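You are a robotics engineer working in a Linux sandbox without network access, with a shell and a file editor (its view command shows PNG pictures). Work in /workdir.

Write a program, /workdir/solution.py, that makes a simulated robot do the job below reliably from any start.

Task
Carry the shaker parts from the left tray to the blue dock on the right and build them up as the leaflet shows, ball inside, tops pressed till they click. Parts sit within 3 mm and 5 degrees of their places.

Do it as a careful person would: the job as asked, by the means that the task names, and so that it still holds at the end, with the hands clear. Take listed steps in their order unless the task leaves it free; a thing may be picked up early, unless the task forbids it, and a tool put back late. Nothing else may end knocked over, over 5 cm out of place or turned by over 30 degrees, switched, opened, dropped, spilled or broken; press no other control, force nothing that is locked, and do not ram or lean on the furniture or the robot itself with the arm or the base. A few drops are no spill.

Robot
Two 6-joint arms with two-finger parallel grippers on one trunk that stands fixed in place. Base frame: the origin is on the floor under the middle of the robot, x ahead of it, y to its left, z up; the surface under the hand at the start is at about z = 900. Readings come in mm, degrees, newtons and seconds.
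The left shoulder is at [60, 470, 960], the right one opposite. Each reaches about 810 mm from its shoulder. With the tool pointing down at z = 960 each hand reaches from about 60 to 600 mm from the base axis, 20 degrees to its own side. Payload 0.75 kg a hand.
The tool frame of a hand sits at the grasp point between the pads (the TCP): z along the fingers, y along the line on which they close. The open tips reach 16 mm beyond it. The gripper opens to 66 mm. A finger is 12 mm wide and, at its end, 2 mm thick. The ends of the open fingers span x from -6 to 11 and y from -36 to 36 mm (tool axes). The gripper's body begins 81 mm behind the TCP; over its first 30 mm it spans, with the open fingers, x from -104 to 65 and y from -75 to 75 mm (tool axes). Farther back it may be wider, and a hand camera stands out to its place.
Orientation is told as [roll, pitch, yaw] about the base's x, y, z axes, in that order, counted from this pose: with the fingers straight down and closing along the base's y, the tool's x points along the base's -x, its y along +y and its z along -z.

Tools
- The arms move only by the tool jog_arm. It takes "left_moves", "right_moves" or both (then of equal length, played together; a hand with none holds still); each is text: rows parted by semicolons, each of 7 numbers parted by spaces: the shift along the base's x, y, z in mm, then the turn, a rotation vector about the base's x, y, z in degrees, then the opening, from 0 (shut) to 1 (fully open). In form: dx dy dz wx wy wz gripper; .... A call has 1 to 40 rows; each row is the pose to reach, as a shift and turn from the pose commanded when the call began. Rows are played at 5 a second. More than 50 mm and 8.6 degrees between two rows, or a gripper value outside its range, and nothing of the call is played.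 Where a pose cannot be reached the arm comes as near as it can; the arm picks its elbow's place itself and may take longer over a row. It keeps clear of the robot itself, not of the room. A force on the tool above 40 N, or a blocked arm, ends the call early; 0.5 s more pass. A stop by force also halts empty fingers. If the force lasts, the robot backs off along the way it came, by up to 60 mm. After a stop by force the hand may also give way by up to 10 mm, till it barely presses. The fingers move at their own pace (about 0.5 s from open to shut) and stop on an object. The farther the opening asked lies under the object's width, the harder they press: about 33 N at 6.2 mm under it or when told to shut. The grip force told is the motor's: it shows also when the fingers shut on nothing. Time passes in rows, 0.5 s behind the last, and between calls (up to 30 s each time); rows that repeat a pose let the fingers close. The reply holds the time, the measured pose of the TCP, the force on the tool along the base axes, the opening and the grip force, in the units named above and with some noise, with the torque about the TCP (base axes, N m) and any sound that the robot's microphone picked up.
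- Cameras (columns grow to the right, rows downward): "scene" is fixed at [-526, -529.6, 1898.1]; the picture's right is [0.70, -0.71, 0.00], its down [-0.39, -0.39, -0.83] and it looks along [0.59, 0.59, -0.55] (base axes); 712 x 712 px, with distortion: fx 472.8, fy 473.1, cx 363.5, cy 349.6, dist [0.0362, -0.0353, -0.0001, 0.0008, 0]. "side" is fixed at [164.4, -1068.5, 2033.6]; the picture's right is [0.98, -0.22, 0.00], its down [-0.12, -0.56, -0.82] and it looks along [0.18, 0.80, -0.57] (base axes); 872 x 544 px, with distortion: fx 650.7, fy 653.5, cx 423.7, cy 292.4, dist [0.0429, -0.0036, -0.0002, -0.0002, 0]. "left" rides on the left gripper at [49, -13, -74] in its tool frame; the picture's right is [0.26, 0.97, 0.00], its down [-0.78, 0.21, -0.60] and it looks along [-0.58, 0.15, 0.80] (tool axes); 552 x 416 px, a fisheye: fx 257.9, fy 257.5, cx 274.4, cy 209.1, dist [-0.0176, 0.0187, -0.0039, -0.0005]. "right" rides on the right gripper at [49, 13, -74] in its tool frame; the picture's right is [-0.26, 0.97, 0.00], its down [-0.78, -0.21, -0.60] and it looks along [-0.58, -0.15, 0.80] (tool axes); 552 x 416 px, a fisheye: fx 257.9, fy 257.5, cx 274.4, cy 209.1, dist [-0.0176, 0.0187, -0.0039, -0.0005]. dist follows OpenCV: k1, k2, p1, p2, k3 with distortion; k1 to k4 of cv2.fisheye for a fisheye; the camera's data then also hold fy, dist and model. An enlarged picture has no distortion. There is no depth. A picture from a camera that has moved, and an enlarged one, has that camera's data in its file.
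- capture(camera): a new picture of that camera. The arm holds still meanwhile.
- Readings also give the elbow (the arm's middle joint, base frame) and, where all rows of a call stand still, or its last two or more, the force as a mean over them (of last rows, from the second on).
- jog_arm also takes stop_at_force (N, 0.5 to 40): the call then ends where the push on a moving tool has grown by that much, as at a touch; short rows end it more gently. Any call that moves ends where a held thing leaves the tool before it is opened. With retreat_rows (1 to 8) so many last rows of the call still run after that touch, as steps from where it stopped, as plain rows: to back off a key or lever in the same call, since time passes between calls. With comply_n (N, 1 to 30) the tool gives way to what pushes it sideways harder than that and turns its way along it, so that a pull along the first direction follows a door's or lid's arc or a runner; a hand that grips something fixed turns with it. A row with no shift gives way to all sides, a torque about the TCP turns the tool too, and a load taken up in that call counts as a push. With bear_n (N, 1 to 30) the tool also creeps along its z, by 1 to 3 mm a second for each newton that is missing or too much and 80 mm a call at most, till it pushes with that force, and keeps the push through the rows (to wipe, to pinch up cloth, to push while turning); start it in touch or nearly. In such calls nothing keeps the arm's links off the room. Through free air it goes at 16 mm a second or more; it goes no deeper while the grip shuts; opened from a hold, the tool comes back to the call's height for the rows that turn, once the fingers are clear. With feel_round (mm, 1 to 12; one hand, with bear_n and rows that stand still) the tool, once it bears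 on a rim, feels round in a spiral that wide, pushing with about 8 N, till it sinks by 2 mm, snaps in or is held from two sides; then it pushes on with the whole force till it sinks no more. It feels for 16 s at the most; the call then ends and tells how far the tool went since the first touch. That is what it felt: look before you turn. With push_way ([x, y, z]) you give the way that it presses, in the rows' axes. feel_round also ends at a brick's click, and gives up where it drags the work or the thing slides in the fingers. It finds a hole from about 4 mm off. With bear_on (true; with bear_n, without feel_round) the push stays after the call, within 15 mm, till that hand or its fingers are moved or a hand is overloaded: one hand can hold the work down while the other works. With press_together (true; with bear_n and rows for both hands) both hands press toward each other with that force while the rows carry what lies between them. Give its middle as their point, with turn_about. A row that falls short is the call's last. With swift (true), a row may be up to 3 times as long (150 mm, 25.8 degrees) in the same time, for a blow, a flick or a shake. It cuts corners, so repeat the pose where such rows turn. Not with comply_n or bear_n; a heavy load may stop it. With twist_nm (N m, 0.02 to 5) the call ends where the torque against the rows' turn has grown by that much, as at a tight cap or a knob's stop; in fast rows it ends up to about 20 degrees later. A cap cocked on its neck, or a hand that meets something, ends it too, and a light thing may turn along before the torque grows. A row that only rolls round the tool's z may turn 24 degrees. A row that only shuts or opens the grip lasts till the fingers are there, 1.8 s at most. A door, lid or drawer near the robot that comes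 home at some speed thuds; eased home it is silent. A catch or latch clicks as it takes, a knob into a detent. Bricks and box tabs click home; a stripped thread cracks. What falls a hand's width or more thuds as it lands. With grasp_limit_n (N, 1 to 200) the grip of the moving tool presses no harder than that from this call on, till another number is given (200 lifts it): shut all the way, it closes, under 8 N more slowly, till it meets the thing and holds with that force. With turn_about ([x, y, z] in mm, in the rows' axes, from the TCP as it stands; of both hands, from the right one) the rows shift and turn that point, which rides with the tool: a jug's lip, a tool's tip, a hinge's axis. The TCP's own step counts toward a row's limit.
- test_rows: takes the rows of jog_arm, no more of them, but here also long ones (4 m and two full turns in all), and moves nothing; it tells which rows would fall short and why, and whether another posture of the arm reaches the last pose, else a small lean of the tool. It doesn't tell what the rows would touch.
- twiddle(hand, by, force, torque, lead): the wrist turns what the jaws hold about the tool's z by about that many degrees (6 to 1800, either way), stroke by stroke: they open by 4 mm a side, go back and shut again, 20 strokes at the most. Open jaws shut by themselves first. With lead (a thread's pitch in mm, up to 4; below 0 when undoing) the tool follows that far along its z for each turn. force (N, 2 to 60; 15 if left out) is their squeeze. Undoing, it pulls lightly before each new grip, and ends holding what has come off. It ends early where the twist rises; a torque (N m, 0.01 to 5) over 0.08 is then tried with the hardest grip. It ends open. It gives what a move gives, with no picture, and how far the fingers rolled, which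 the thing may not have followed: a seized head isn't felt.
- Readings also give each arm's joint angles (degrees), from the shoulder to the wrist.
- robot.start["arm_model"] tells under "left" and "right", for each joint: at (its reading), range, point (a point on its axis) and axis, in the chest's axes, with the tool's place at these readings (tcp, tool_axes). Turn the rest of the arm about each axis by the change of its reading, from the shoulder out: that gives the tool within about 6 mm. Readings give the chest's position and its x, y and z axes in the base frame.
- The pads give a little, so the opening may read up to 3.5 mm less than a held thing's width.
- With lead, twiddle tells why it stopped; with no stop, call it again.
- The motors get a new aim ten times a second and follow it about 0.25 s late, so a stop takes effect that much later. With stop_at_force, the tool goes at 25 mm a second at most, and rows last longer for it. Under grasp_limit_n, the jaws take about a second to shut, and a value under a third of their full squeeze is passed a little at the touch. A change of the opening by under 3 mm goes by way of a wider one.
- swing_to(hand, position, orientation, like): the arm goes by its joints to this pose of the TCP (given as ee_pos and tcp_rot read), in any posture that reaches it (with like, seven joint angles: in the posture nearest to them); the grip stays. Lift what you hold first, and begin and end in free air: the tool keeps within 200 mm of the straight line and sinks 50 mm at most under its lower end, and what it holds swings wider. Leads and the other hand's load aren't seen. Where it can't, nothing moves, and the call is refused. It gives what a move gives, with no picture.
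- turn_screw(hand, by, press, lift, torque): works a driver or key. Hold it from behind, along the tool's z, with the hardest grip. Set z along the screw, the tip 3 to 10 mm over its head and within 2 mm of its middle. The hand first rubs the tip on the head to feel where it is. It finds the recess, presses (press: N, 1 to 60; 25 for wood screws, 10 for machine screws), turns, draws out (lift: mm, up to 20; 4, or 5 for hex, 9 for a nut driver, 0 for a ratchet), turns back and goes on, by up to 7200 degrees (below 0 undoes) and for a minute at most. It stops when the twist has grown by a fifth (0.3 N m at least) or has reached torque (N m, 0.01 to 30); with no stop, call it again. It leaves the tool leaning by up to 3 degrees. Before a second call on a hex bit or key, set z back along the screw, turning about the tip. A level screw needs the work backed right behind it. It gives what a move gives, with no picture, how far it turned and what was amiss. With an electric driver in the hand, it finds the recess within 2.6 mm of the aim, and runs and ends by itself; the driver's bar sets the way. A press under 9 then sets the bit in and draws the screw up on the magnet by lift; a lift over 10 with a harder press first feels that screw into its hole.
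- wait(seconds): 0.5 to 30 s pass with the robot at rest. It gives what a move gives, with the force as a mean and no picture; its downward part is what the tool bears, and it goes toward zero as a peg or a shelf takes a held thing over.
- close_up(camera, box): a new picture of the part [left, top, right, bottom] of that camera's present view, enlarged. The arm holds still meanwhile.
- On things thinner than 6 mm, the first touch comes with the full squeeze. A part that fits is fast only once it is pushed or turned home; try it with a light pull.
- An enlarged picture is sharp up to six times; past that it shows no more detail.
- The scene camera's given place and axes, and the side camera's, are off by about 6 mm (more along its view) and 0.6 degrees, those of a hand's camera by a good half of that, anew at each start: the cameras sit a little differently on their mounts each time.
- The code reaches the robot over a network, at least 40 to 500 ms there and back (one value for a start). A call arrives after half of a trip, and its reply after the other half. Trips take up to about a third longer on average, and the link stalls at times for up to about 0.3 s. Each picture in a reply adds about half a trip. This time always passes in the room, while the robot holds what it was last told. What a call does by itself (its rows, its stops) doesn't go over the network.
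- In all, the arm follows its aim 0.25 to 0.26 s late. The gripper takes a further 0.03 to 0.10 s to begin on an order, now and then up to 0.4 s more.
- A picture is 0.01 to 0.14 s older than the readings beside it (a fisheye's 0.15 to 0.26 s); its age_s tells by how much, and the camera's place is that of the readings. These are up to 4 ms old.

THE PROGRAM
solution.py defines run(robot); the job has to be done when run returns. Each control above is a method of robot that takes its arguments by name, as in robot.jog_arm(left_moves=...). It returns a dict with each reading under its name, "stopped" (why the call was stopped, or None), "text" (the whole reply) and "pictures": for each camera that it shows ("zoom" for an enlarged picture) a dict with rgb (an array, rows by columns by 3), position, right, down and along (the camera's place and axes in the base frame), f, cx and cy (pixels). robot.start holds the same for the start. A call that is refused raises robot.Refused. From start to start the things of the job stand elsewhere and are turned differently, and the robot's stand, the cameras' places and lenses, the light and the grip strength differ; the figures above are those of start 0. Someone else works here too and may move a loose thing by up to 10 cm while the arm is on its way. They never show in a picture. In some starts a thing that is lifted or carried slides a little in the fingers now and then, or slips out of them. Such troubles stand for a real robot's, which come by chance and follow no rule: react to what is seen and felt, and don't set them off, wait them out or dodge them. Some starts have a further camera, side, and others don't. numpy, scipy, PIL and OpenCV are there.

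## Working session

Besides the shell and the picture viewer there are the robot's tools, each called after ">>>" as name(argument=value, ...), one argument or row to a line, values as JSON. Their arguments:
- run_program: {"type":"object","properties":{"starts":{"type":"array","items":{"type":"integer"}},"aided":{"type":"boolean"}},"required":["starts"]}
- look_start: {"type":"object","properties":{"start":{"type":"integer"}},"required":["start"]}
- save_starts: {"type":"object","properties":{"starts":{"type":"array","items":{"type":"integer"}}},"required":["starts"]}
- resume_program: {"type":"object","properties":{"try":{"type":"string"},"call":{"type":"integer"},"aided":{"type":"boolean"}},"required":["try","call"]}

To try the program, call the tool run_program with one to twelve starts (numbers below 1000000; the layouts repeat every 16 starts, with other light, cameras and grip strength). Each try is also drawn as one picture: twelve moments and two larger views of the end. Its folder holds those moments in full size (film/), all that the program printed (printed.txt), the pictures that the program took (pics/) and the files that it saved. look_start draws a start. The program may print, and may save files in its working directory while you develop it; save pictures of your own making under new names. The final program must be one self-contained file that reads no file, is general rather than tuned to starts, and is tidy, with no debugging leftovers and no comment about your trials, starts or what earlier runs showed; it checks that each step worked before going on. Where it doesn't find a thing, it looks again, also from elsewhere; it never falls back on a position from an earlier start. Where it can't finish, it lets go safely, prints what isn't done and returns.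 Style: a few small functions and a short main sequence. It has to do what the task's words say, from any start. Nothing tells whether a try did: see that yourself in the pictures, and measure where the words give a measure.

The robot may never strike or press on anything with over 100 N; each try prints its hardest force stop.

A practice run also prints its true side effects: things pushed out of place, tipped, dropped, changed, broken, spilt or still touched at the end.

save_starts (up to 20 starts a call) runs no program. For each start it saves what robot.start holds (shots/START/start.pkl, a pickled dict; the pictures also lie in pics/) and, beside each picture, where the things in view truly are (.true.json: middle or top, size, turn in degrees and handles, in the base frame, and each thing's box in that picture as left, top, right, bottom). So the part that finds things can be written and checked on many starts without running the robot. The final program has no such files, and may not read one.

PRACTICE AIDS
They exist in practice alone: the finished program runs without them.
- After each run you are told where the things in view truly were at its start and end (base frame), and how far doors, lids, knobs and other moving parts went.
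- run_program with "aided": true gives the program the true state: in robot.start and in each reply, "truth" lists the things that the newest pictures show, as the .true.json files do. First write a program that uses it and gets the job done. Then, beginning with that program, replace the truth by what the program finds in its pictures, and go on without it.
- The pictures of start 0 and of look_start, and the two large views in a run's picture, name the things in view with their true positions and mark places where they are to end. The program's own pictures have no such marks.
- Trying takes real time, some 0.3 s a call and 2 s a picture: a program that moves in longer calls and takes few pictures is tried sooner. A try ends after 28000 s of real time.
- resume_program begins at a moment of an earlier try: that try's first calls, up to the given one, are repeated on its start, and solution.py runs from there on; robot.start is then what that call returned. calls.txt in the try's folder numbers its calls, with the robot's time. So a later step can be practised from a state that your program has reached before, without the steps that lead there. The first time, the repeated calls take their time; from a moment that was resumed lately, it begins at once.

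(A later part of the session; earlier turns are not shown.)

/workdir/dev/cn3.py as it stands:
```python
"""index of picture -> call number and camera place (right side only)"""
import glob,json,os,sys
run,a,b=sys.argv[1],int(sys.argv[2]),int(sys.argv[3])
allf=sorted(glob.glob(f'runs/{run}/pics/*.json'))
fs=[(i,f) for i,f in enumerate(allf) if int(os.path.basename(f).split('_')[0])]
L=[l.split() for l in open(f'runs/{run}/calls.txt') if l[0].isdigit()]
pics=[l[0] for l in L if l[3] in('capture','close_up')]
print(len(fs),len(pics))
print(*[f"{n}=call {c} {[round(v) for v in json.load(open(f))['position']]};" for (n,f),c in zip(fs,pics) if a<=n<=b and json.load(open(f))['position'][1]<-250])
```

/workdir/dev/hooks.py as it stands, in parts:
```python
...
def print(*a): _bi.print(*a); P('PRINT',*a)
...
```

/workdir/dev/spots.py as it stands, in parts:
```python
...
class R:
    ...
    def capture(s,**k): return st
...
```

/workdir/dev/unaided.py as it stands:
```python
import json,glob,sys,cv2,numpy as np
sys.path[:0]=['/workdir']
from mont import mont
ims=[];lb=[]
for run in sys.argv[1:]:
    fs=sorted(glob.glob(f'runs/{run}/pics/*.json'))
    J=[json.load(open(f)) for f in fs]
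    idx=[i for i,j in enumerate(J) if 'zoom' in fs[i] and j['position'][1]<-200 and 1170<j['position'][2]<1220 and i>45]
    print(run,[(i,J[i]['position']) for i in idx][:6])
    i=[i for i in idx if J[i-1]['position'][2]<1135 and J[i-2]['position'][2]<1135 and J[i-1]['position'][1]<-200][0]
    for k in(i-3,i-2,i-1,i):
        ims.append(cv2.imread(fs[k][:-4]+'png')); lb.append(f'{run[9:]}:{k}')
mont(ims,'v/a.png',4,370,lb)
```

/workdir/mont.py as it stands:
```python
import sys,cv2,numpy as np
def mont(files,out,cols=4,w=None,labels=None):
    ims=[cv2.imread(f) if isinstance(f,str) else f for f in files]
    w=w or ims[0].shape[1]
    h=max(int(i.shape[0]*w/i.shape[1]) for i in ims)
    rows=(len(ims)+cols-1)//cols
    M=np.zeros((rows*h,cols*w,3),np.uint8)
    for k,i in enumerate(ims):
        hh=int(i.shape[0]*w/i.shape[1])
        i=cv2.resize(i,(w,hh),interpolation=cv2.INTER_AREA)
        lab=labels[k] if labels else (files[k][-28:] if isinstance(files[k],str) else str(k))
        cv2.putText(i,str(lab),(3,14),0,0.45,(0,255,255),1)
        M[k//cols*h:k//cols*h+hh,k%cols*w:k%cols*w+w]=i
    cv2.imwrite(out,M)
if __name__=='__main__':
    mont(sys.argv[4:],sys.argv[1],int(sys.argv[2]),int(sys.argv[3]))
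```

>>> run_program(
  starts=[16000,16001,16002,16003,16004,16005,16006,16007,16008,16009,16010,16011],
)

```text
start 16000: the program ran to its end; ended at 1274 s after 701 calls; force stops 0; side effects: none; picture: runs/070_start16000/film.png
truly, at the start (base frame, mm): shaker tin middle [351.0, 403.0, 957.0], turned -86.0 degrees; chilling ball middle [452.0, 402.0, 920.0], turned -67.0 degrees; copper jigger middle [394.0, 336.0, 939.0], turned 103.0 degrees; strainer top middle [365.0, 209.0, 930.0], turned -6.0 degrees; shaker cap middle [574.0, 373.0, 911.0], turned 25.0 degrees; shaker dock middle [420.0, -370.0, 920.0], turned -90.0 degrees; drying tray middle [402.0, 311.0, 906.0], turned -86.0 degrees; plastic cup middle [400.0, 510.0, 944.0], turned -90.0 degrees; plastic cup middle [360.0, 610.0, 944.0], turned 60.0 degrees; plastic cup middle [510.0, 510.0, 944.0], turned 10.0 degrees; lane five send button middle [629.0, -494.0, 902.0], slid to -0.0 (shut 0.0, open 2.0); plastic cup middle [470.0, 600.0, 944.0], turned -40.0 degrees; sponge middle [370.0, -810.0, 916.0]
truly, at the end (base frame, mm): shaker tin middle [420.0, -337.0, 969.0], turned -125.0 degrees; chilling ball middle [420.0, -338.0, 936.0], turned 14.0 degrees; copper jigger middle [420.0, -414.0, 951.0], turned 62.0 degrees; strainer top middle [420.0, -337.0, 1039.0], turned -41.0 degrees; shaker cap middle [420.0, -337.0, 1062.0], turned -54.0 degrees; plastic cup middle [400.0, 510.0, 944.0], turned -90.0 degrees; plastic cup middle [360.0, 610.0, 944.0], turned 60.0 degrees; shaker dock middle [420.0, -370.0, 920.0], turned -90.0 degrees; drying tray middle [402.0, 311.0, 906.0], turned -86.0 degrees; plastic cup middle [510.0, 510.0, 944.0], turned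 10.0 degrees; plastic cup middle [470.0, 600.0, 944.0], turned -40.0 degrees; tall glass middle [400.0, 740.0, 975.0], turned -90.0 degrees
truly, parts that move: lane five send button slides from 0 (shut) to 2 (open) mm: -0 at the start, -0 to -0 on the way, -0 at the end; lane four send button slides from 0 (shut) to 2 (open) mm: -0 at the start, -0 to -0 on the way, -0 at the end; lane three send button slides from 0 (shut) to 2 (open) mm: -0 at the start, -0 to -0 on the way, -0 at the end; lane six send button slides from 0 (shut) to 2 (open) mm: -0 at the start, -0 to -0 on the way, -0 at the end; lane two send button slides from 0 (shut) to 2 (open) mm: -0 at the start, -0 to -0 on the way, -0 at the end; lane one send button slides from 0 (shut) to 2 (open) mm: -0 at the start, -0 to -0 on the way, -0 at the end; shaker lid turns from 0 (shut) to 100 (open) degrees: 100 at the start, 100 to 100 on the way, 100 at the end
The shaker is built.

start 16001: the program ran to its end; ended at 1148 s after 783 calls; force stops 0; side effects: none; picture: runs/070_start16001/film.png
truly, at the start (base frame, mm): shaker tin middle [588.0, 390.0, 953.0], turned 57.0 degrees; chilling ball middle [487.0, 454.0, 920.0], turned 18.0 degrees; copper jigger middle [537.0, 42.0, 935.0], turned 157.0 degrees; strainer top middle [447.0, 254.0, 930.0], turned -135.0 degrees; shaker cap middle [376.0, 454.0, 915.0], turned 140.0 degrees; tall glass middle [450.0, 790.0, 975.0], turned -90.0 degrees; plastic cup middle [410.0, 660.0, 944.0], turned 60.0 degrees; shaker dock middle [470.0, -320.0, 920.0], turned -90.0 degrees; plastic cup middle [450.0, 560.0, 944.0], turned -90.0 degrees; plastic cup middle [520.0, 650.0, 944.0], turned -40.0 degrees; sponge middle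 [420.0, -760.0, 916.0]; lid middle [630.0, 800.0, 1129.0], turned -70.0 degrees; orange juice bottle middle [630.0, 800.0, 1016.0], turned -70.0 degrees
truly, at the end (base frame, mm): shaker tin middle [471.0, -288.0, 969.0], turned -14.0 degrees; chilling ball middle [470.0, -288.0, 936.0], turned -147.0 degrees; copper jigger middle [469.0, -365.0, 951.0], turned 175.0 degrees; strainer top middle [471.0, -288.0, 1039.0], turned -163.0 degrees; shaker cap middle [471.0, -288.0, 1062.0], turned -53.0 degrees; plastic cup middle [450.0, 560.0, 944.0], turned -90.0 degrees; shaker dock middle [470.0, -320.0, 920.0], turned -90.0 degrees; drying tray middle [447.0, 341.0, 906.0], turned -90.0 degrees; plastic cup middle [410.0, 660.0, 944.0], turned 60.0 degrees; plastic cup middle [560.0, 560.0, 944.0], turned 10.0 degrees; plastic cup middle [520.0, 650.0, 944.0], turned -40.0 degrees
truly, parts that move: lane four send button slides from 0 (shut) to 2 (open) mm: -0 at the start, -0 to -0 on the way, -0 at the end; lane five send button slides from 0 (shut) to 2 (open) mm: -0 at the start, -0 to -0 on the way, -0 at the end; lane three send button slides from 0 (shut) to 2 (open) mm: -0 at the start, -0 to -0 on the way, -0 at the end; lane six send button slides from 0 (shut) to 2 (open) mm: -0 at the start, -0 to -0 on the way, -0 at the end; lane two send button slides from 0 (shut) to 2 (open) mm: -0 at the start, -0 to -0 on the way, -0 at the end; lane one send button slides from 0 (shut) to 2 (open) mm: -0 at the start, -0 to -0 on the way, -0 at the end; shaker lid turns from 0 (shut) to 100 (open) degrees: 100 at the start, 100 to 100 on the way, 100 at the end
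Mishap: the tin does not show where it was expected.
The shaker is built.

start 16002: the program ran to its end; ended at 1334 s after 745 calls; force stops 0; side effects: none; picture: runs/070_start16002/film.png
truly, at the start (base frame, mm): shaker tin middle [421.0, 320.0, 957.0], turned -156.0 degrees; chilling ball middle [514.0, 359.0, 916.0], turned 33.0 degrees; copper jigger middle [301.0, 334.0, 939.0], turned 41.0 degrees; strainer top middle [407.0, 167.0, 926.0], turned 40.0 degrees; shaker cap middle [240.0, 415.0, 911.0], turned -57.0 degrees; drying tray middle [355.0, 385.0, 906.0], turned -90.0 degrees; plastic cup middle [350.0, 610.0, 944.0], turned -90.0 degrees; plastic cup middle [460.0, 610.0, 944.0], turned 10.0 degrees; shaker dock middle [370.0, -270.0, 920.0], turned -90.0 degrees; sponge middle [320.0, -710.0, 916.0]; plastic cup middle [310.0, 710.0, 944.0], turned 60.0 degrees; plastic cup middle [420.0, 700.0, 944.0], turned -40.0 degrees; lane two send button middle [571.0, 302.0, 902.0], slid to -0.0 (shut 0.0, open 2.0); lane five send button middle [579.0, -394.0, 902.0], slid to -0.0 (shut 0.0, open 2.0); lane one send button middle [600.0, 537.0, 902.0], slid to -0.0 (shut 0.0, open 2.0); lane six send button middle [613.0, -627.0, 902.0], slid to -0.0 (shut 0.0, open 2.0)
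truly, at the end (base frame, mm): shaker tin middle [371.0, -237.0, 969.0], turned 166.0 degrees; chilling ball middle [371.0, -236.0, 936.0], turned -31.0 degrees; copper jigger middle [369.0, -314.0, 951.0], turned 16.0 degrees; strainer top middle [371.0, -237.0, 1039.0], turned -4.0 degrees; shaker cap middle [371.0, -237.0, 1062.0], turned -138.0 degrees; drying tray middle [355.0, 385.0, 906.0], turned -90.0 degrees; plastic cup middle [350.0, 610.0, 944.0], turned -90.0 degrees; shaker dock middle [370.0, -270.0, 920.0], turned -90.0 degrees; plastic cup middle [460.0, 610.0, 944.0], turned 10.0 degrees; plastic cup middle [310.0, 710.0, 944.0], turned 60.0 degrees; sponge middle [320.0, -710.0, 916.0]; plastic cup middle [420.0, 700.0, 944.0], turned -40.0 degrees; lane five send button middle [579.0, -394.0, 902.0], slid to -0.0 (shut 0.0, open 2.0)
truly, parts that move: lane two send button slides from 0 (shut) to 2 (open) mm: -0 at the start, -0 to -0 on the way, -0 at the end; lane five send button slides from 0 (shut) to 2 (open) mm: -0 at the start, -0 to -0 on the way, -0 at the end; lane one send button slides from 0 (shut) to 2 (open) mm: -0 at the start, -0 to -0 on the way, -0 at the end; lane six send button slides from 0 (shut) to 2 (open) mm: -0 at the start, -0 to -0 on the way, -0 at the end; lane four send button slides from 0 (shut) to 2 (open) mm: -0 at the start, -0 to -0 on the way, -0 at the end; lane three send button slides from 0 (shut) to 2 (open) mm: -0 at the start, -0 to -0 on the way, -0 at the end
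Mishap: the right arm was stopped: stopped in row 3 (right hand): the held thing left the tool; the commanded pose is now the measured one.
Mishap: the strainer does not show where it was expected.
Mishap: the jigger is not in the left hand.
Mishap: the left arm was stopped: stopped in row 1 (left hand): the held thing left the tool; the commanded pose is now the measured one.
The shaker is built.

start 16003: the program ran to its end; ended at 762 s after 557 calls; force stops 0; side effects: none; picture: runs/070_start16003/film.png
truly, at the start (base frame, mm): shaker tin middle [252.0, 371.0, 953.0], turned -40.0 degrees; chilling ball middle [361.0, 292.0, 920.0], turned -59.0 degrees; copper jigger middle [431.0, -8.0, 935.0], turned 92.0 degrees; strainer top middle [288.0, 87.0, 930.0], turned -110.0 degrees; shaker cap middle [362.0, 66.0, 915.0], turned -100.0 degrees; drying tray middle [341.0, 177.0, 906.0], turned -89.0 degrees; plastic cup middle [350.0, 410.0, 944.0], turned -90.0 degrees; plastic cup middle [460.0, 410.0, 944.0], turned 10.0 degrees; lane two send button middle [571.0, 102.0, 902.0], slid to -0.0 (shut 0.0, open 2.0); lane three send button middle [557.0, -130.0, 902.0], slid to -0.0 (shut 0.0, open 2.0); plastic cup middle [310.0, 510.0, 944.0], turned 60.0 degrees; plastic cup middle [420.0, 500.0, 944.0], turned -40.0 degrees; lane one send button middle [600.0, 336.0, 902.0], slid to -0.0 (shut 0.0, open 2.0)
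truly, at the end (base frame, mm): shaker tin middle [371.0, -438.0, 969.0], turned 161.0 degrees; chilling ball middle [371.0, -438.0, 936.0], turned 106.0 degrees; copper jigger middle [371.0, -515.0, 951.0], turned 135.0 degrees; strainer top middle [371.0, -438.0, 1039.0], turned -177.0 degrees; shaker cap middle [371.0, -438.0, 1064.0], turned 178.0 degrees; plastic cup middle [310.0, 510.0, 944.0], turned 60.0 degrees; plastic cup middle [350.0, 410.0, 944.0], turned -90.0 degrees; shaker dock middle [370.0, -470.0, 920.0], turned -90.0 degrees; plastic cup middle [420.0, 500.0, 944.0], turned -40.0 degrees; tall glass middle [350.0, 640.0, 975.0], turned -90.0 degrees; plastic cup middle [460.0, 410.0, 944.0], turned 10.0 degrees; lid middle [530.0, 650.0, 1129.0], turned -70.0 degrees; drying tray middle [341.0, 177.0, 906.0], turned -89.0 degrees; orange juice bottle middle [530.0, 650.0, 1016.0], turned -70.0 degrees; jigger middle [550.0, 530.0, 944.0], turned -90.0 degrees; lane four send button middle [561.0, -362.0, 902.0], slid to -0.0 (shut 0.0, open 2.0)
truly, parts that move: lane two send button slides from 0 (shut) to 2 (open) mm: -0 at the start, -0 to -0 on the way, -0 at the end; lane three send button slides from 0 (shut) to 2 (open) mm: -0 at the start, -0 to -0 on the way, -0 at the end; lane one send button slides from 0 (shut) to 2 (open) mm: -0 at the start, -0 to -0 on the way, -0 at the end; lane four send button slides from 0 (shut) to 2 (open) mm: -0 at the start, -0 to -0 on the way, -0 at the end; lane five send button slides from 0 (shut) to 2 (open) mm: -0 at the start, -0 to -0 on the way, -0 at the end; lane six send button slides from 0 (shut) to 2 (open) mm: -0 at the start, -0 to -0 on the way, -0 at the end
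The shaker is built.

start 16004: the program ran to its end; ended at 1218 s after 841 calls; force stops 0; side effects: none; picture: runs/070_start16004/film.png
truly, at the start (base frame, mm): shaker tin middle [360.0, 380.0, 957.0], turned -90.0 degrees; chilling ball middle [456.0, 403.0, 920.0], turned -147.0 degrees; copper jigger middle [534.0, 162.0, 935.0], turned -84.0 degrees; strainer top middle [372.0, 227.0, 930.0], turned 91.0 degrees; shaker cap middle [285.0, 202.0, 911.0], turned 43.0 degrees; drying tray middle [405.0, 285.0, 906.0], turned -90.0 degrees; shaker dock middle [420.0, -370.0, 920.0], turned -90.0 degrees; plastic cup middle [400.0, 510.0, 944.0], turned -90.0 degrees; plastic cup middle [510.0, 510.0, 944.0], turned 10.0 degrees; lane two send button middle [621.0, 202.0, 902.0], slid to -0.0 (shut 0.0, open 2.0); plastic cup middle [360.0, 610.0, 944.0], turned 60.0 degrees; plastic cup middle [470.0, 600.0, 944.0], turned -40.0 degrees; lane five send button middle [629.0, -494.0, 902.0], slid to -0.0 (shut 0.0, open 2.0); sponge middle [370.0, -810.0, 916.0]; lane one send button middle [650.0, 437.0, 902.0], slid to -0.0 (shut 0.0, open 2.0)
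truly, at the end (base frame, mm): shaker tin middle [421.0, -338.0, 969.0], turned 142.0 degrees; chilling ball middle [420.0, -338.0, 936.0], turned 50.0 degrees; copper jigger middle [420.0, -415.0, 951.0], turned -78.0 degrees; strainer top middle [421.0, -338.0, 1039.0], turned 38.0 degrees; shaker cap middle [421.0, -338.0, 1062.0], turned -58.0 degrees; plastic cup middle [400.0, 510.0, 944.0], turned -90.0 degrees; shaker dock middle [420.0, -370.0, 920.0], turned -90.0 degrees; plastic cup middle [360.0, 610.0, 944.0], turned 60.0 degrees; drying tray middle [405.0, 285.0, 906.0], turned -90.0 degrees; plastic cup middle [510.0, 510.0, 944.0], turned 10.0 degrees; plastic cup middle [470.0, 600.0, 944.0], turned -40.0 degrees; tall glass middle [400.0, 740.0, 975.0], turned -90.0 degrees
truly, parts that move: lane two send button slides from 0 (shut) to 2 (open) mm: -0 at the start, -0 to -0 on the way, -0 at the end; lane five send button slides from 0 (shut) to 2 (open) mm: -0 at the start, -0 to -0 on the way, -0 at the end; lane one send button slides from 0 (shut) to 2 (open) mm: -0 at the start, -0 to -0 on the way, -0 at the end; lane four send button slides from 0 (shut) to 2 (open) mm: -0 at the start, -0 to -0 on the way, -0 at the end; lane three send button slides from 0 (shut) to 2 (open) mm: -0 at the start, -0 to -0 on the way, -0 at the end; lane six send button slides from 0 (shut) to 2 (open) mm: -0 at the start, -0 to -0 on the way, -0 at the end
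Mishap: the right arm was stopped: stopped in row 7 (right hand): the held thing left the tool; the commanded pose is now the measured one.
Mishap: the left arm was stopped: stopped in row 22 (left hand): the held thing left the tool; the commanded pose is now the measured one.
The shaker is built.

start 16005: the program ran to its end; ended at 1063 s after 776 calls; force stops 0; side effects: none; picture: runs/070_start16005/film.png
truly, at the start (base frame, mm): shaker tin middle [433.0, 377.0, 957.0], turned -18.0 degrees; chilling ball middle [557.0, 342.0, 916.0], turned 44.0 degrees; copper jigger middle [550.0, 192.0, 935.0], turned 174.0 degrees; strainer top middle [365.0, 181.0, 930.0], turned -89.0 degrees; shaker cap middle [406.0, 249.0, 915.0], turned -11.0 degrees; shaker dock middle [420.0, -370.0, 920.0], turned -90.0 degrees; plastic cup middle [360.0, 610.0, 944.0], turned 60.0 degrees; tall glass middle [400.0, 740.0, 975.0], turned -90.0 degrees; plastic cup middle [400.0, 510.0, 944.0], turned -90.0 degrees; plastic cup middle [470.0, 600.0, 944.0], turned -40.0 degrees; lid middle [580.0, 750.0, 1129.0], turned -70.0 degrees; lane five send button middle [629.0, -494.0, 902.0], slid to -0.0 (shut 0.0, open 2.0); sponge middle [370.0, -810.0, 916.0]; orange juice bottle middle [580.0, 750.0, 1016.0], turned -70.0 degrees; plastic cup middle [510.0, 510.0, 944.0], turned 10.0 degrees
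truly, at the end (base frame, mm): shaker tin middle [421.0, -338.0, 969.0], turned -78.0 degrees; chilling ball middle [425.0, -339.0, 936.0], turned -25.0 degrees; copper jigger middle [421.0, -415.0, 951.0], turned 133.0 degrees; strainer top middle [421.0, -338.0, 1039.0], turned -160.0 degrees; shaker cap middle [421.0, -338.0, 1062.0], turned -84.0 degrees; plastic cup middle [400.0, 510.0, 944.0], turned -90.0 degrees; shaker dock middle [420.0, -370.0, 920.0], turned -90.0 degrees; plastic cup middle [360.0, 610.0, 944.0], turned 60.0 degrees; drying tray middle [398.0, 272.0, 906.0], turned -89.0 degrees; plastic cup middle [510.0, 510.0, 944.0], turned 10.0 degrees; plastic cup middle [470.0, 600.0, 944.0], turned -40.0 degrees; tall glass middle [400.0, 740.0, 975.0], turned -90.0 degrees
truly, parts that move: lane five send button slides from 0 (shut) to 2 (open) mm: -0 at the start, -0 to -0 on the way, -0 at the end; lane four send button slides from 0 (shut) to 2 (open) mm: -0 at the start, -0 to -0 on the way, -0 at the end; lane three send button slides from 0 (shut) to 2 (open) mm: -0 at the start, -0 to -0 on the way, -0 at the end; lane six send button slides from 0 (shut) to 2 (open) mm: -0 at the start, -0 to -0 on the way, -0 at the end; lane two send button slides from 0 (shut) to 2 (open) mm: -0 at the start, -0 to -0 on the way, -0 at the end; lane one send button slides from 0 (shut) to 2 (open) mm: -0 at the start, -0 to -0 on the way, -0 at the end
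Mishap: the left arm was stopped: stopped in row 19 (left hand): the held thing left the tool; the commanded pose is now the measured one.
Mishap: the jigger does not show where it was expected.
The shaker is built.

start 16006: the program ran to its end; ended at 1070 s after 676 calls; force stops 0; side effects: none; picture: runs/070_start16006/film.png
truly, at the start (base frame, mm): shaker tin middle [573.0, 245.0, 953.0], turned 57.0 degrees; chilling ball middle [438.0, 339.0, 920.0], turned -12.0 degrees; copper jigger middle [288.0, 140.0, 935.0], turned -180.0 degrees; strainer top middle [417.0, 52.0, 926.0], turned -171.0 degrees; shaker cap middle [528.0, 337.0, 911.0], turned -56.0 degrees; drying tray middle [405.0, 235.0, 906.0], turned -90.0 degrees; shaker dock middle [420.0, -420.0, 920.0], turned -90.0 degrees; plastic cup middle [400.0, 460.0, 944.0], turned -90.0 degrees; plastic cup middle [510.0, 460.0, 944.0], turned 10.0 degrees; lane two send button middle [621.0, 152.0, 902.0], slid to -0.0 (shut 0.0, open 2.0); plastic cup middle [360.0, 560.0, 944.0], turned 60.0 degrees; lane five send button middle [629.0, -544.0, 902.0], slid to -0.0 (shut 0.0, open 2.0); lane four send button middle [611.0, -311.0, 902.0], slid to -0.0 (shut 0.0, open 2.0); plastic cup middle [470.0, 550.0, 944.0], turned -40.0 degrees
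truly, at the end (base frame, mm): shaker tin middle [420.0, -387.0, 969.0], turned -9.0 degrees; chilling ball middle [419.0, -387.0, 936.0], turned 160.0 degrees; copper jigger middle [419.0, -465.0, 951.0], turned 178.0 degrees; strainer top middle [420.0, -387.0, 1039.0], turned 144.0 degrees; shaker cap middle [420.0, -387.0, 1062.0], turned -76.0 degrees; plastic cup middle [400.0, 460.0, 944.0], turned -90.0 degrees; plastic cup middle [360.0, 560.0, 944.0], turned 60.0 degrees; shaker dock middle [420.0, -420.0, 920.0], turned -90.0 degrees; plastic cup middle [470.0, 550.0, 944.0], turned -40.0 degrees; plastic cup middle [510.0, 460.0, 944.0], turned 10.0 degrees; tall glass middle [400.0, 690.0, 975.0], turned -90.0 degrees; drying tray middle [405.0, 235.0, 906.0], turned -90.0 degrees; lid middle [580.0, 700.0, 1129.0], turned -70.0 degrees
truly, parts that move: lane two send button slides from 0 (shut) to 2 (open) mm: -0 at the start, -0 to -0 on the way, -0 at the end; lane five send button slides from 0 (shut) to 2 (open) mm: -0 at the start, -0 to -0 on the way, -0 at the end; lane four send button slides from 0 (shut) to 2 (open) mm: -0 at the start, -0 to -0 on the way, -0 at the end; lane three send button slides from 0 (shut) to 2 (open) mm: -0 at the start, -0 to -0 on the way, -0 at the end; lane six send button slides from 0 (shut) to 2 (open) mm: -0 at the start, -0 to -0 on the way, -0 at the end; lane one send button slides from 0 (shut) to 2 (open) mm: -0 at the start, -0 to -0 on the way, -0 at the end; shaker lid turns from 0 (shut) to 100 (open) degrees: 100 at the start, 100 to 100 on the way, 100 at the end
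The shaker is built.

start 16007: the program ran to its end; ended at 982 s after 700 calls; force stops 0; side effects: none; picture: runs/070_start16007/film.png
truly, at the start (base frame, mm): shaker tin middle [442.0, 134.0, 957.0], turned 178.0 degrees; chilling ball middle [566.0, 285.0, 916.0], turned -116.0 degrees; copper jigger middle [379.0, 320.0, 939.0], turned -178.0 degrees; strainer top middle [355.0, 150.0, 930.0], turned -91.0 degrees; shaker cap middle [532.0, 179.0, 911.0], turned 161.0 degrees; plastic cup middle [400.0, 460.0, 944.0], turned -90.0 degrees; plastic cup middle [510.0, 460.0, 944.0], turned 10.0 degrees; drying tray middle [392.0, 240.0, 906.0], turned -91.0 degrees; plastic cup middle [360.0, 560.0, 944.0], turned 60.0 degrees; plastic cup middle [470.0, 550.0, 944.0], turned -40.0 degrees; lane one send button middle [650.0, 386.0, 902.0], slid to -0.0 (shut 0.0, open 2.0); jigger middle [600.0, 580.0, 944.0], turned -90.0 degrees; tall glass middle [400.0, 690.0, 975.0], turned -90.0 degrees; lane two send button middle [621.0, 152.0, 902.0], slid to -0.0 (shut 0.0, open 2.0); lane three send button middle [607.0, -80.0, 902.0], slid to -0.0 (shut 0.0, open 2.0); lid middle [580.0, 700.0, 1129.0], turned -70.0 degrees
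truly, at the end (base frame, mm): shaker tin middle [421.0, -388.0, 969.0], turned 133.0 degrees; copper jigger middle [419.0, -465.0, 951.0], turned -151.0 degrees; strainer top middle [421.0, -388.0, 1039.0], turned -142.0 degrees; shaker cap middle [421.0, -388.0, 1062.0], turned 82.0 degrees; plastic cup middle [400.0, 460.0, 944.0], turned -90.0 degrees; plastic cup middle [360.0, 560.0, 944.0], turned 60.0 degrees; shaker dock middle [420.0, -420.0, 920.0], turned -90.0 degrees; plastic cup middle [470.0, 550.0, 944.0], turned -40.0 degrees; plastic cup middle [510.0, 460.0, 944.0], turned 10.0 degrees; drying tray middle [392.0, 240.0, 906.0], turned -91.0 degrees; tall glass middle [400.0, 690.0, 975.0], turned -90.0 degrees; lid middle [580.0, 700.0, 1129.0], turned -70.0 degrees
truly, parts that move: lane one send button slides from 0 (shut) to 2 (open) mm: -0 at the start, -0 to -0 on the way, -0 at the end; lane two send button slides from 0 (shut) to 2 (open) mm: -0 at the start, -0 to -0 on the way, -0 at the end; lane three send button slides from 0 (shut) to 2 (open) mm: -0 at the start, -0 to -0 on the way, -0 at the end; lane four send button slides from 0 (shut) to 2 (open) mm: -0 at the start, -0 to -0 on the way, -0 at the end; lane five send button slides from 0 (shut) to 2 (open) mm: -0 at the start, -0 to -0 on the way, -0 at the end
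The shaker is built.

start 16008: the program ran to its end; ended at 1124 s after 716 calls; force stops 0; side effects: none; picture: runs/070_start16008/film.png
truly, at the start (base frame, mm): shaker tin middle [522.0, 101.0, 953.0], turned 84.0 degrees; chilling ball middle [429.0, 315.0, 920.0], turned 92.0 degrees; copper jigger middle [384.0, 204.0, 939.0], turned 165.0 degrees; strainer top middle [307.0, 154.0, 930.0], turned -96.0 degrees; shaker cap middle [514.0, 290.0, 911.0], turned 132.0 degrees; drying tray middle [352.0, 239.0, 906.0], turned -96.0 degrees; plastic cup middle [350.0, 510.0, 944.0], turned -90.0 degrees; lane two send button middle [571.0, 202.0, 902.0], slid to -0.0 (shut 0.0, open 2.0); plastic cup middle [460.0, 510.0, 944.0], turned 10.0 degrees; lane three send button middle [557.0, -30.0, 902.0], slid to -0.0 (shut 0.0, open 2.0); shaker dock middle [370.0, -370.0, 920.0], turned -90.0 degrees; lane one send button middle [600.0, 437.0, 902.0], slid to -0.0 (shut 0.0, open 2.0); plastic cup middle [310.0, 610.0, 944.0], turned 60.0 degrees; plastic cup middle [420.0, 600.0, 944.0], turned -40.0 degrees; lane four send button middle [561.0, -261.0, 902.0], slid to -0.0 (shut 0.0, open 2.0)
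truly, at the end (base frame, mm): shaker tin middle [371.0, -338.0, 969.0], turned 29.0 degrees; chilling ball middle [372.0, -337.0, 936.0], turned -2.0 degrees; copper jigger middle [370.0, -414.0, 951.0], turned -175.0 degrees; strainer top middle [371.0, -338.0, 1039.0], turned -133.0 degrees; shaker cap middle [371.0, -338.0, 1062.0], turned 66.0 degrees; plastic cup middle [350.0, 510.0, 944.0], turned -90.0 degrees; shaker dock middle [370.0, -370.0, 920.0], turned -90.0 degrees; plastic cup middle [310.0, 610.0, 944.0], turned 60.0 degrees; plastic cup middle [460.0, 510.0, 944.0], turned 10.0 degrees; plastic cup middle [420.0, 600.0, 944.0], turned -40.0 degrees; drying tray middle [352.0, 239.0, 906.0], turned -96.0 degrees; tall glass middle [350.0, 740.0, 975.0], turned -90.0 degrees; lid middle [530.0, 750.0, 1129.0], turned -70.0 degrees
truly, parts that move: lane two send button slides from 0 (shut) to 2 (open) mm: -0 at the start, -0 to -0 on the way, -0 at the end; lane three send button slides from 0 (shut) to 2 (open) mm: -0 at the start, -0 to -0 on the way, -0 at the end; lane one send button slides from 0 (shut) to 2 (open) mm: -0 at the start, -0 to -0 on the way, -0 at the end; lane four send button slides from 0 (shut) to 2 (open) mm: -0 at the start, -0 to -0 on the way, -0 at the end; lane five send button slides from 0 (shut) to 2 (open) mm: -0 at the start, -0 to -0 on the way, -0 at the end; lane six send button slides from 0 (shut) to 2 (open) mm: -0 at the start, -0 to -0 on the way, -0 at the end
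Mishap: the tin does not show where it was expected.
The shaker is built.

start 16009: the program ran to its end; ended at 1077 s after 711 calls; force stops 0; side effects: none; picture: runs/070_start16009/film.png
truly, at the start (base frame, mm): shaker tin middle [543.0, 366.0, 953.0], turned 15.0 degrees; chilling ball middle [444.0, 314.0, 921.0], turned -93.0 degrees; copper jigger middle [410.0, 173.0, 939.0], turned 179.0 degrees; strainer top middle [331.0, 205.0, 930.0], turned 93.0 degrees; shaker cap middle [422.0, 89.0, 911.0], turned -171.0 degrees; drying tray middle [394.0, 272.0, 906.0], turned -93.0 degrees; plastic cup middle [400.0, 510.0, 944.0], turned -90.0 degrees; lane three send button middle [607.0, -30.0, 902.0], slid to -0.0 (shut 0.0, open 2.0); shaker dock middle [420.0, -370.0, 920.0], turned -90.0 degrees; lane two send button middle [621.0, 202.0, 902.0], slid to -0.0 (shut 0.0, open 2.0); plastic cup middle [510.0, 510.0, 944.0], turned 10.0 degrees; lane four send button middle [611.0, -262.0, 902.0], slid to -0.0 (shut 0.0, open 2.0)
truly, at the end (base frame, mm): shaker tin middle [421.0, -338.0, 969.0], turned -50.0 degrees; chilling ball middle [420.0, -339.0, 936.0], turned -151.0 degrees; copper jigger middle [420.0, -416.0, 951.0], turned 162.0 degrees; strainer top middle [421.0, -338.0, 1039.0], turned 50.0 degrees; shaker cap middle [421.0, -338.0, 1062.0], turned 119.0 degrees; plastic cup middle [400.0, 510.0, 944.0], turned -90.0 degrees; plastic cup middle [360.0, 610.0, 944.0], turned 60.0 degrees; shaker dock middle [420.0, -370.0, 920.0], turned -90.0 degrees; drying tray middle [394.0, 272.0, 906.0], turned -93.0 degrees; plastic cup middle [510.0, 510.0, 944.0], turned 10.0 degrees; plastic cup middle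 [470.0, 600.0, 944.0], turned -40.0 degrees; tall glass middle [400.0, 740.0, 975.0], turned -90.0 degrees
truly, parts that move: lane three send button slides from 0 (shut) to 2 (open) mm: -0 at the start, -0 to -0 on the way, -0 at the end; lane two send button slides from 0 (shut) to 2 (open) mm: -0 at the start, -0 to -0 on the way, -0 at the end; lane four send button slides from 0 (shut) to 2 (open) mm: -0 at the start, -0 to -0 on the way, -0 at the end; lane five send button slides from 0 (shut) to 2 (open) mm: -0 at the start, -0 to -0 on the way, -0 at the end; lane six send button slides from 0 (shut) to 2 (open) mm: -0 at the start, -0 to -0 on the way, -0 at the end; lane one send button slides from 0 (shut) to 2 (open) mm: -0 at the start, -0 to -0 on the way, -0 at the end; shaker lid turns from 0 (shut) to 100 (open) degrees: 100 at the start, 100 to 100 on the way, 100 at the end
The shaker is built.

start 16010: the program ran to its end; ended at 988 s after 700 calls; force stops 0; side effects: none; picture: runs/070_start16010/film.png
truly, at the start (base frame, mm): shaker tin middle [475.0, 257.0, 957.0], turned -111.0 degrees; chilling ball middle [574.0, 243.0, 920.0], turned 158.0 degrees; copper jigger middle [553.0, 13.0, 935.0], turned 98.0 degrees; strainer top middle [418.0, 80.0, 930.0], turned -111.0 degrees; shaker cap middle [513.0, 143.0, 915.0], turned -161.0 degrees; tall glass middle [450.0, 640.0, 975.0], turned -90.0 degrees; plastic cup middle [410.0, 510.0, 944.0], turned 60.0 degrees; lid middle [630.0, 650.0, 1129.0], turned -70.0 degrees; orange juice bottle middle [630.0, 650.0, 1016.0], turned -70.0 degrees; plastic cup middle [520.0, 500.0, 944.0], turned -40.0 degrees; drying tray middle [483.0, 152.0, 906.0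], turned -111.0 degrees; plastic cup middle [450.0, 410.0, 944.0], turned -90.0 degrees; jigger middle [650.0, 530.0, 944.0], turned -90.0 degrees; lane three send button middle [657.0, -130.0, 902.0], slid to -0.0 (shut 0.0, open 2.0); plastic cup middle [560.0, 410.0, 944.0], turned 10.0 degrees
truly, at the end (base frame, mm): shaker tin middle [471.0, -438.0, 969.0], turned 160.0 degrees; chilling ball middle [471.0, -438.0, 936.0], turned 161.0 degrees; copper jigger middle [469.0, -515.0, 951.0], turned 132.0 degrees; strainer top middle [471.0, -438.0, 1039.0], turned -148.0 degrees; shaker cap middle [471.0, -438.0, 1062.0], turned 146.0 degrees; plastic cup middle [410.0, 510.0, 944.0], turned 60.0 degrees; plastic cup middle [450.0, 410.0, 944.0], turned -90.0 degrees; shaker dock middle [470.0, -470.0, 920.0], turned -90.0 degrees; tall glass middle [450.0, 640.0, 975.0], turned -90.0 degrees; plastic cup middle [520.0, 500.0, 944.0], turned -40.0 degrees; plastic cup middle [560.0, 410.0, 944.0], turned 10.0 degrees; lid middle [630.0, 650.0, 1129.0], turned -70.0 degrees
truly, parts that move: lane three send button slides from 0 (shut) to 2 (open) mm: -0 at the start, -0 to -0 on the way, -0 at the end; lane four send button slides from 0 (shut) to 2 (open) mm: -0 at the start, -0 to -0 on the way, -0 at the end; lane five send button slides from 0 (shut) to 2 (open) mm: -0 at the start, -0 to -0 on the way, -0 at the end; lane six send button slides from 0 (shut) to 2 (open) mm: -0 at the start, -0 to -0 on the way, -0 at the end; lane two send button slides from 0 (shut) to 2 (open) mm: -0 at the start, -0 to -0 on the way, -0 at the end; lane one send button slides from 0 (shut) to 2 (open) mm: -0 at the start, -0 to -0 on the way, -0 at the end
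The shaker is built.

start 16011: the program ran to its end; ended at 1095 s after 671 calls; force stops 0; side effects: none; picture: runs/070_start16011/film.png
truly, at the start (base frame, mm): shaker tin middle [324.0, 387.0, 957.0], turned 34.0 degrees; chilling ball middle [524.0, 407.0, 916.0], turned -58.0 degrees; copper jigger middle [319.0, 70.0, 935.0], turned -126.0 degrees; strainer top middle [313.0, 270.0, 930.0], turned 103.0 degrees; shaker cap middle [418.0, 314.0, 915.0], turned -22.0 degrees; drying tray middle [346.0, 341.0, 906.0], turned -90.0 degrees; shaker dock middle [370.0, -320.0, 920.0], turned -90.0 degrees; plastic cup middle [350.0, 560.0, 944.0], turned -90.0 degrees; sponge middle [320.0, -760.0, 916.0]; lane five send button middle [579.0, -444.0, 902.0], slid to -0.0 (shut 0.0, open 2.0); plastic cup middle [460.0, 560.0, 944.0], turned 10.0 degrees; lane two send button middle [571.0, 252.0, 902.0], slid to -0.0 (shut 0.0, open 2.0); plastic cup middle [310.0, 660.0, 944.0], turned 60.0 degrees; plastic cup middle [420.0, 650.0, 944.0], turned -40.0 degrees; lane four send button middle [561.0, -211.0, 902.0], slid to -0.0 (shut 0.0, open 2.0)
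truly, at the end (base frame, mm): shaker tin middle [371.0, -288.0, 969.0], turned -72.0 degrees; chilling ball middle [371.0, -289.0, 936.0], turned -138.0 degrees; copper jigger middle [371.0, -365.0, 951.0], turned -105.0 degrees; strainer top middle [371.0, -288.0, 1039.0], turned 63.0 degrees; shaker cap middle [371.0, -288.0, 1062.0], turned -105.0 degrees; plastic cup middle [350.0, 560.0, 944.0], turned -90.0 degrees; drying tray middle [346.0, 341.0, 906.0], turned -90.0 degrees; shaker dock middle [370.0, -320.0, 920.0], turned -90.0 degrees; plastic cup middle [310.0, 660.0, 944.0], turned 60.0 degrees; plastic cup middle [460.0, 560.0, 944.0], turned 10.0 degrees; plastic cup middle [420.0, 650.0, 944.0], turned -40.0 degrees; sponge middle [320.0, -760.0, 916.0]; lane five send button middle [579.0, -444.0, 902.0], slid to -0.0 (shut 0.0, open 2.0)
truly, parts that move: lane five send button slides from 0 (shut) to 2 (open) mm: -0 at the start, -0 to -0 on the way, -0 at the end; lane two send button slides from 0 (shut) to 2 (open) mm: -0 at the start, -0 to -0 on the way, -0 at the end; lane four send button slides from 0 (shut) to 2 (open) mm: -0 at the start, -0 to -0 on the way, -0 at the end; lane three send button slides from 0 (shut) to 2 (open) mm: -0 at the start, -0 to -0 on the way, -0 at the end; lane six send button slides from 0 (shut) to 2 (open) mm: -0 at the start, -0 to -0 on the way, -0 at the end; lane one send button slides from 0 (shut) to 2 (open) mm: -0 at the start, -0 to -0 on the way, -0 at the end; shaker lid turns from 0 (shut) to 100 (open) degrees: 100 at the start, 100 to 100 on the way, 100 at the end
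The shaker is built.
```

```bash
cd /workdir && python dev/cn3.py 070_start16003 30 195; python dev/unaided.py 070_start16007 070_start16005; grep -ah HEARD runs/*/out.txt | sed -E 's/^\[[0-9]+\] //; s/\[[-0-9., ]+\]$//' | sort | uniq -c | sort -rn | cut -c1-170 | head -40
```

```text
125 125
34=call 91 [309, -255, 1207]; 63=call 180 [315, -438, 1137]; 64=call 185 [315, -437, 1126]; 65=call 212 [315, -437, 1084]; 66=call 222 [250, -435, 1139]; 86=call 302 [322, -438, 1153]; 87=call 305 [322, -434, 1140]; 88=call 321 [323, -434, 1115]; 89=call 323 [323, -434, 1115]; 90=call 337 [368, -420, 1201]; 99=call 374 [325, -428, 1164]; 100=call 377 [297, -425, 1149]; 101=call 391 [298, -425, 1124]; 102=call 398 [252, -434, 1208]; 103=call 421 [252, -433, 1207]; 112=call 456 [298, -428, 1174]; 113=call 459 [298, -425, 1159]; 114=call 477 [300, -427, 1130]; 115=call 485 [251, -434, 1233]; 124=call 518 [360, -591, 1083]; 125=call 521 [359, -592, 1076]; 126=call 544 [356, -588, 1042]; 127=call 553 [232, -476, 1154]; 128=call 556 [250, -436, 1234];
070_start16007 [(89, [394.9, -378.9, 1205.3]), (106, [383.2, -386.7, 1170.6]), (109, [305.4, -398.6, 1207.6]), (110, [304.4, -398.7, 1204.8]), (126, [365.8, -392.3, 1188.0]), (127, [365.1, -390.0, 1176.5])]
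070_start16005 [(84, [395.2, -327.6, 1195.6]), (106, [313.3, -359.7, 1202.0]), (107, [312.1, -360.1, 1204.5]), (123, [363.5, -348.0, 1188.3]), (124, [364.2, -347.0, 1174.6]), (138, [311.9, -370.5, 1204.7])]
    115 HEARD snap jog_arm ['play', 'nudge', 'press', 'tamp'] 
     72 HEARD snap jog_arm ['play', 'nudge', 'press', 'put_on'] 
      8 HEARD snap jog_arm ['play', 'nudge', 'press', 'put_on', 'install', 'build', 'run']
      2 HEARD thud jog_arm ['play', 'grip', 'put_in_ball', 'install'] 
      2 HEARD thud jog_arm ['play', 'grip', 'put_in_ball', 'install', 'build', 'run', 'run']
      1 HEARD thud jog_arm ['play', 'follow', 'travel', 'set_down'] 
      1 HEARD thud jog_arm ['play', 'follow', 'travel', 'park'] 
      1 HEARD thud jog_arm ['play', 'follow', 'travel', 'bring_over'] 
      1 HEARD thud jog_arm ['play', 'follow', 'move', 'bring_over'] 
      1 HEARD snap jog_arm ['play', 'nudge', 'land', 'put_on'] 
```

View /workdir/v/a.png

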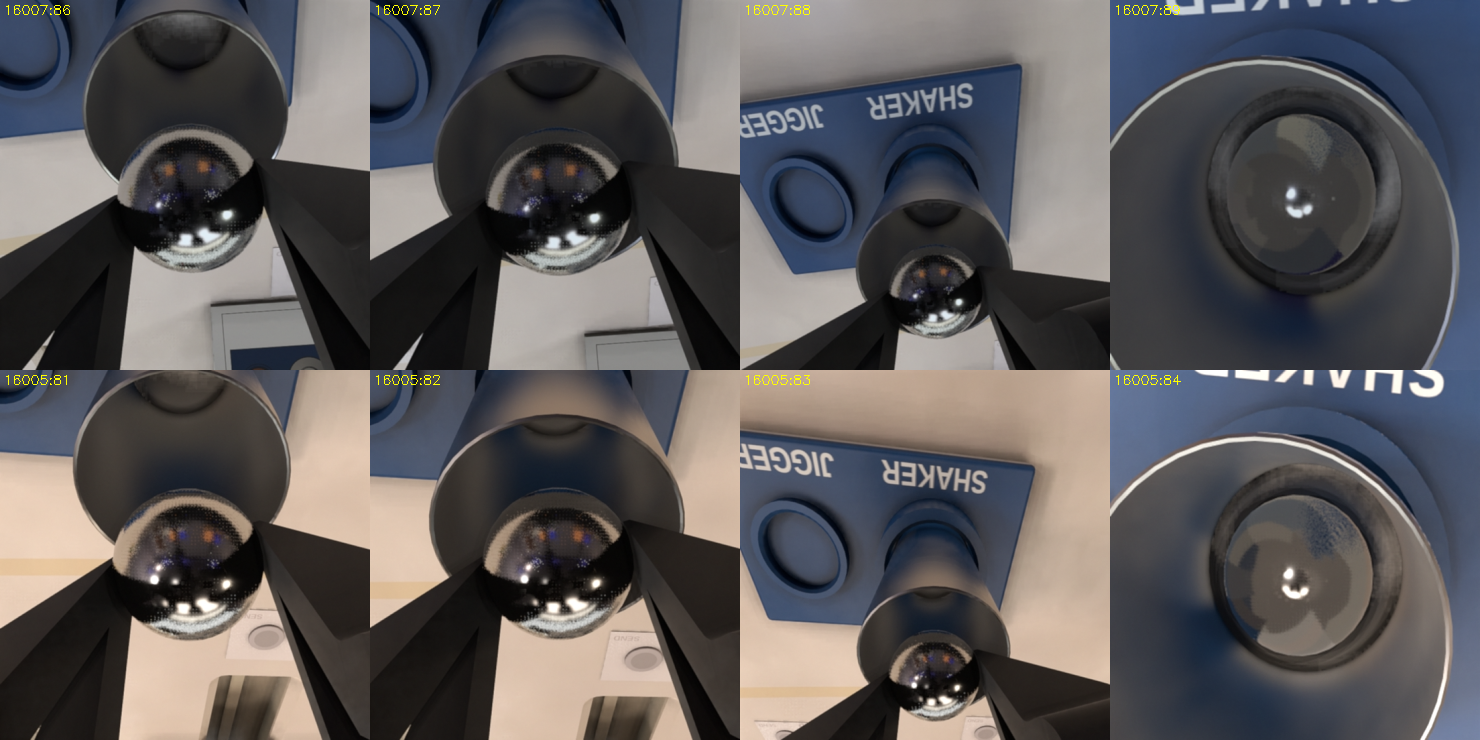

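```bash
cd /workdir && grep -a -B3 -A6 "HEARD snap jog_arm \['play', 'nudge', 'land'" runs/*/out.txt | cut -c1-230; sed -n '458,486p' runs/070_start16003/calls.txt | tr '\n' ';'; cat > solution.py <<'E'
def run(robot):
    def T(w):
        r=robot.close_up(camera='right',box=[176,28,376,308])
        print([(o['name'][-3:],o['centre'],o['tilt']) for o in r['truth'] if o['name'] in('strainer top','shaker cap') and o['centre'][1]<-200],[w.get('right_'+k) for k in('ee_pos','width','ft_force')],w.get('heard'),r.get('heard'))
    T(robot.start)
    print([o for o in robot.capture(camera='right')['truth'] if o['name']=='shaker cap'])
    for k in range(10):
        w=robot.jog_arm(right_moves='0 0 -3 0 0 0 %.3f'%(23/66)); T(w)
        if w['right_ft_force'][2]>30: break
E
```

```text
runs/020_start11/out.txt-[421] placing lean 0 tilt 0
runs/020_start11/out.txt-[425]   #105 r bring_over/put_on tin 0.57 d [ 0.26  0.45  0.1  -0.22  0.12] at [ 373.1 -285.3  969.2] lean 0.5 ([371.0, -288.0, 969.0], 0)
runs/020_start11/out.txt-[428]   #106 r check_hold/bring_over strainer 0.84 [0.84, 0.85] d [-0.19 -0.18 -0.11  0.58  0.13] at [ 373.7 -285.9 1063.1] lean 0.6 ([371.0, -288.0, 1063.0], 0)
runs/020_start11/out.txt:[449] HEARD snap jog_arm ['play', 'nudge', 'land', 'put_on'] [5.6, 2.9, 12.0]
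runs/020_start11/out.txt-[450] landed [-0.36 -0.13 -0.04] 12.7
runs/020_start11/out.txt-[452]   #107 r check_hold/put_on strainer 0.89 [0.89, 0.9] d [-1.6  -0.64  0.26 -1.2   2.48] at [ 373.7 -284.8 1039.8] lean 0.3 ([371.0, -287.0, 1039.0], 1)
runs/020_start11/out.txt-[461]   #108 r seen_at_goal/install strainer 0.88 [0.88, 0.86] d [-0.18 -0.33 -0.32  0.72 -0.15] at [ 373.4 -285.8 1039.3] lean 0.6 ([371.0, -288.0, 1039.0], 0)
runs/020_start11/out.txt-[461] seen_at_goal ('strainer', True)
runs/020_start11/out.txt-[461] install ('strainer', 690.9)
runs/020_start11/out.txt-[466]   #110 l notice/scan cap 0.81 d [ 0.23  0.17 -0.15 -0.03 -0.03] at [417.7 318.  915.4] lean 0.0 ([418.0, 314.0, 915.0], 0)
458 637.1 s wait;459 637.2 s close_up;460 639.4 s jog_arm;461 640.2 s jog_arm;462 641.0 s jog_arm;463 641.7 s jog_arm;464 642.5 s jog_arm;465 643.3 s jog_arm;466 644.1 s jog_arm;467 644.9 s jog_arm;468 645.7 s jog_arm;469 646.4 s jog_arm;470 647.2 s jog_arm;471 648.0 s jog_arm;472 648.8 s jog_arm;473 649.6 s jog_arm;474 650.3 s jog_arm;475 651.1 s jog_arm;476 652.2 s wait;477 652.3 s close_up;478 653.9 s jog_arm;479 656.1 s jog_arm;480 658.3 s jog_arm;481 659.9 s jog_arm;482 661.2 s jog_arm;483 663.0 s jog_arm;484 664.1 s wait;485 664.1 s close_up;486 669.3 s jog_arm;
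```

>>> resume_program(
  try="070_start16003",
  call=475,
  aided=true,
)

```text
start 16003: the program ran to its end; ended at 660 s after 22 calls; force stops 0; side effects: sk strainer is still touched; sk cap is still touched; picture: runs/071_start16003/film.png
truly, at the start (base frame, mm): shaker tin middle [252.0, 371.0, 953.0], turned -40.0 degrees; chilling ball middle [361.0, 292.0, 920.0], turned -59.0 degrees; copper jigger middle [431.0, -8.0, 935.0], turned 92.0 degrees; strainer top middle [288.0, 87.0, 930.0], turned -110.0 degrees; shaker cap middle [362.0, 66.0, 915.0], turned -100.0 degrees; drying tray middle [341.0, 177.0, 906.0], turned -89.0 degrees; plastic cup middle [350.0, 410.0, 944.0], turned -90.0 degrees; plastic cup middle [460.0, 410.0, 944.0], turned 10.0 degrees; lane two send button middle [571.0, 102.0, 902.0], slid to -0.0 (shut 0.0, open 2.0); lane three send button middle [557.0, -130.0, 902.0], slid to -0.0 (shut 0.0, open 2.0); plastic cup middle [310.0, 510.0, 944.0], turned 60.0 degrees; plastic cup middle [420.0, 500.0, 944.0], turned -40.0 degrees; lane one send button middle [600.0, 336.0, 902.0], slid to -0.0 (shut 0.0, open 2.0)
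truly, at the end (base frame, mm): shaker tin middle [372.0, -438.0, 969.0], turned 159.0 degrees; chilling ball middle [376.0, -439.0, 936.0], turned 104.0 degrees; copper jigger middle [431.0, -8.0, 935.0], turned 92.0 degrees; strainer top middle [373.0, -438.0, 1039.0], turned -179.0 degrees; shaker cap middle [373.0, -438.0, 1063.0], turned 176.0 degrees; shaker dock middle [370.0, -470.0, 920.0], turned -90.0 degrees; lane four send button middle [561.0, -362.0, 902.0], slid to -0.0 (shut 0.0, open 2.0); plastic cup middle [310.0, 510.0, 944.0], turned 60.0 degrees; plastic cup middle [350.0, 410.0, 944.0], turned -90.0 degrees; lane five send button middle [579.0, -594.0, 902.0], slid to -0.0 (shut 0.0, open 2.0); plastic cup middle [420.0, 500.0, 944.0], turned -40.0 degrees; tall glass middle [350.0, 640.0, 975.0], turned -90.0 degrees; plastic cup middle [460.0, 410.0, 944.0], turned 10.0 degrees; lid middle [530.0, 650.0, 1129.0], turned -70.0 degrees; lane three send button middle [557.0, -130.0, 902.0], slid to -0.0 (shut 0.0, open 2.0); drying tray middle [341.0, 177.0, 906.0], turned -89.0 degrees
truly, parts that move: lane two send button slides from 0 (shut) to 2 (open) mm: -0 at the start, -0 to -0 on the way, -0 at the end; lane three send button slides from 0 (shut) to 2 (open) mm: -0 at the start, -0 to -0 on the way, -0 at the end; lane one send button slides from 0 (shut) to 2 (open) mm: -0 at the start, -0 to -0 on the way, -0 at the end; lane four send button slides from 0 (shut) to 2 (open) mm: -0 at the start, -0 to -0 on the way, -0 at the end; lane five send button slides from 0 (shut) to 2 (open) mm: -0 at the start, -0 to -0 on the way, -0 at the end
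[('top', [371.0, -438.0, 1039.0], 0), ('cap', [371.0, -439.0, 1064.0], 0)] [[370.4, -437.2, 1075.6], 33.0, [1.6, 1.1, 2.1]] None None
[{'name': 'shaker cap', 'centre': [371.0, -439.0, 1064.0], 'size': [34.0, 34.0, 23.0], 'yaw': 178.0, 'tilt': 0, 'foot_top_z': [1052.0, 1075.0]}]
[('top', [372.0, -438.0, 1039.0], 1), ('cap', [373.0, -439.0, 1063.0], 1)] [[371.7, -437.3, 1075.0], 33.0, [1.4, 2.3, 11.3]] None None
[('top', [372.0, -438.0, 1039.0], 1), ('cap', [372.0, -439.0, 1062.0], 0)] [[371.1, -437.3, 1074.2], 33.0, [1.8, 1.0, 12.3]] snap None
[('top', [373.0, -438.0, 1039.0], 1), ('cap', [373.0, -438.0, 1063.0], 1)] [[372.0, -437.5, 1073.8], 33.0, [-0.4, 0.4, 15.1]] None None
[('top', [373.0, -438.0, 1039.0], 1), ('cap', [373.0, -438.0, 1063.0], 1)] [[371.8, -437.5, 1073.6], 33.0, [0.5, 0.6, 18.2]] None None
[('top', [373.0, -438.0, 1039.0], 1), ('cap', [373.0, -438.0, 1063.0], 1)] [[372.2, -437.4, 1071.6], 33.0, [-0.1, 1.5, 18.8]] None None
[('top', [373.0, -438.0, 1039.0], 1), ('cap', [373.0, -438.0, 1063.0], 1)] [[372.4, -437.3, 1069.1], 33.0, [0.6, -0.7, 19.0]] None None
[('top', [372.0, -438.0, 1039.0], 0), ('cap', [372.0, -438.0, 1062.0], 1)] [[372.3, -437.2, 1065.7], 33.0, [1.3, 0.1, 19.3]] None None
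[('top', [372.0, -438.0, 1039.0], 1), ('cap', [373.0, -438.0, 1062.0], 1)] [[372.7, -437.4, 1064.5], 32.7, [0.3, 0.8, 22.5]] None None
[('top', [373.0, -438.0, 1039.0], 1), ('cap', [373.0, -438.0, 1062.0], 1)] [[373.0, -437.3, 1064.3], 32.7, [0.3, -0.5, 26.1]] None None
[('top', [373.0, -438.0, 1039.0], 1), ('cap', [373.0, -438.0, 1063.0], 1)] [[373.6, -437.3, 1064.1], 32.8, [-1.9, 0.2, 31.6]] None None
```

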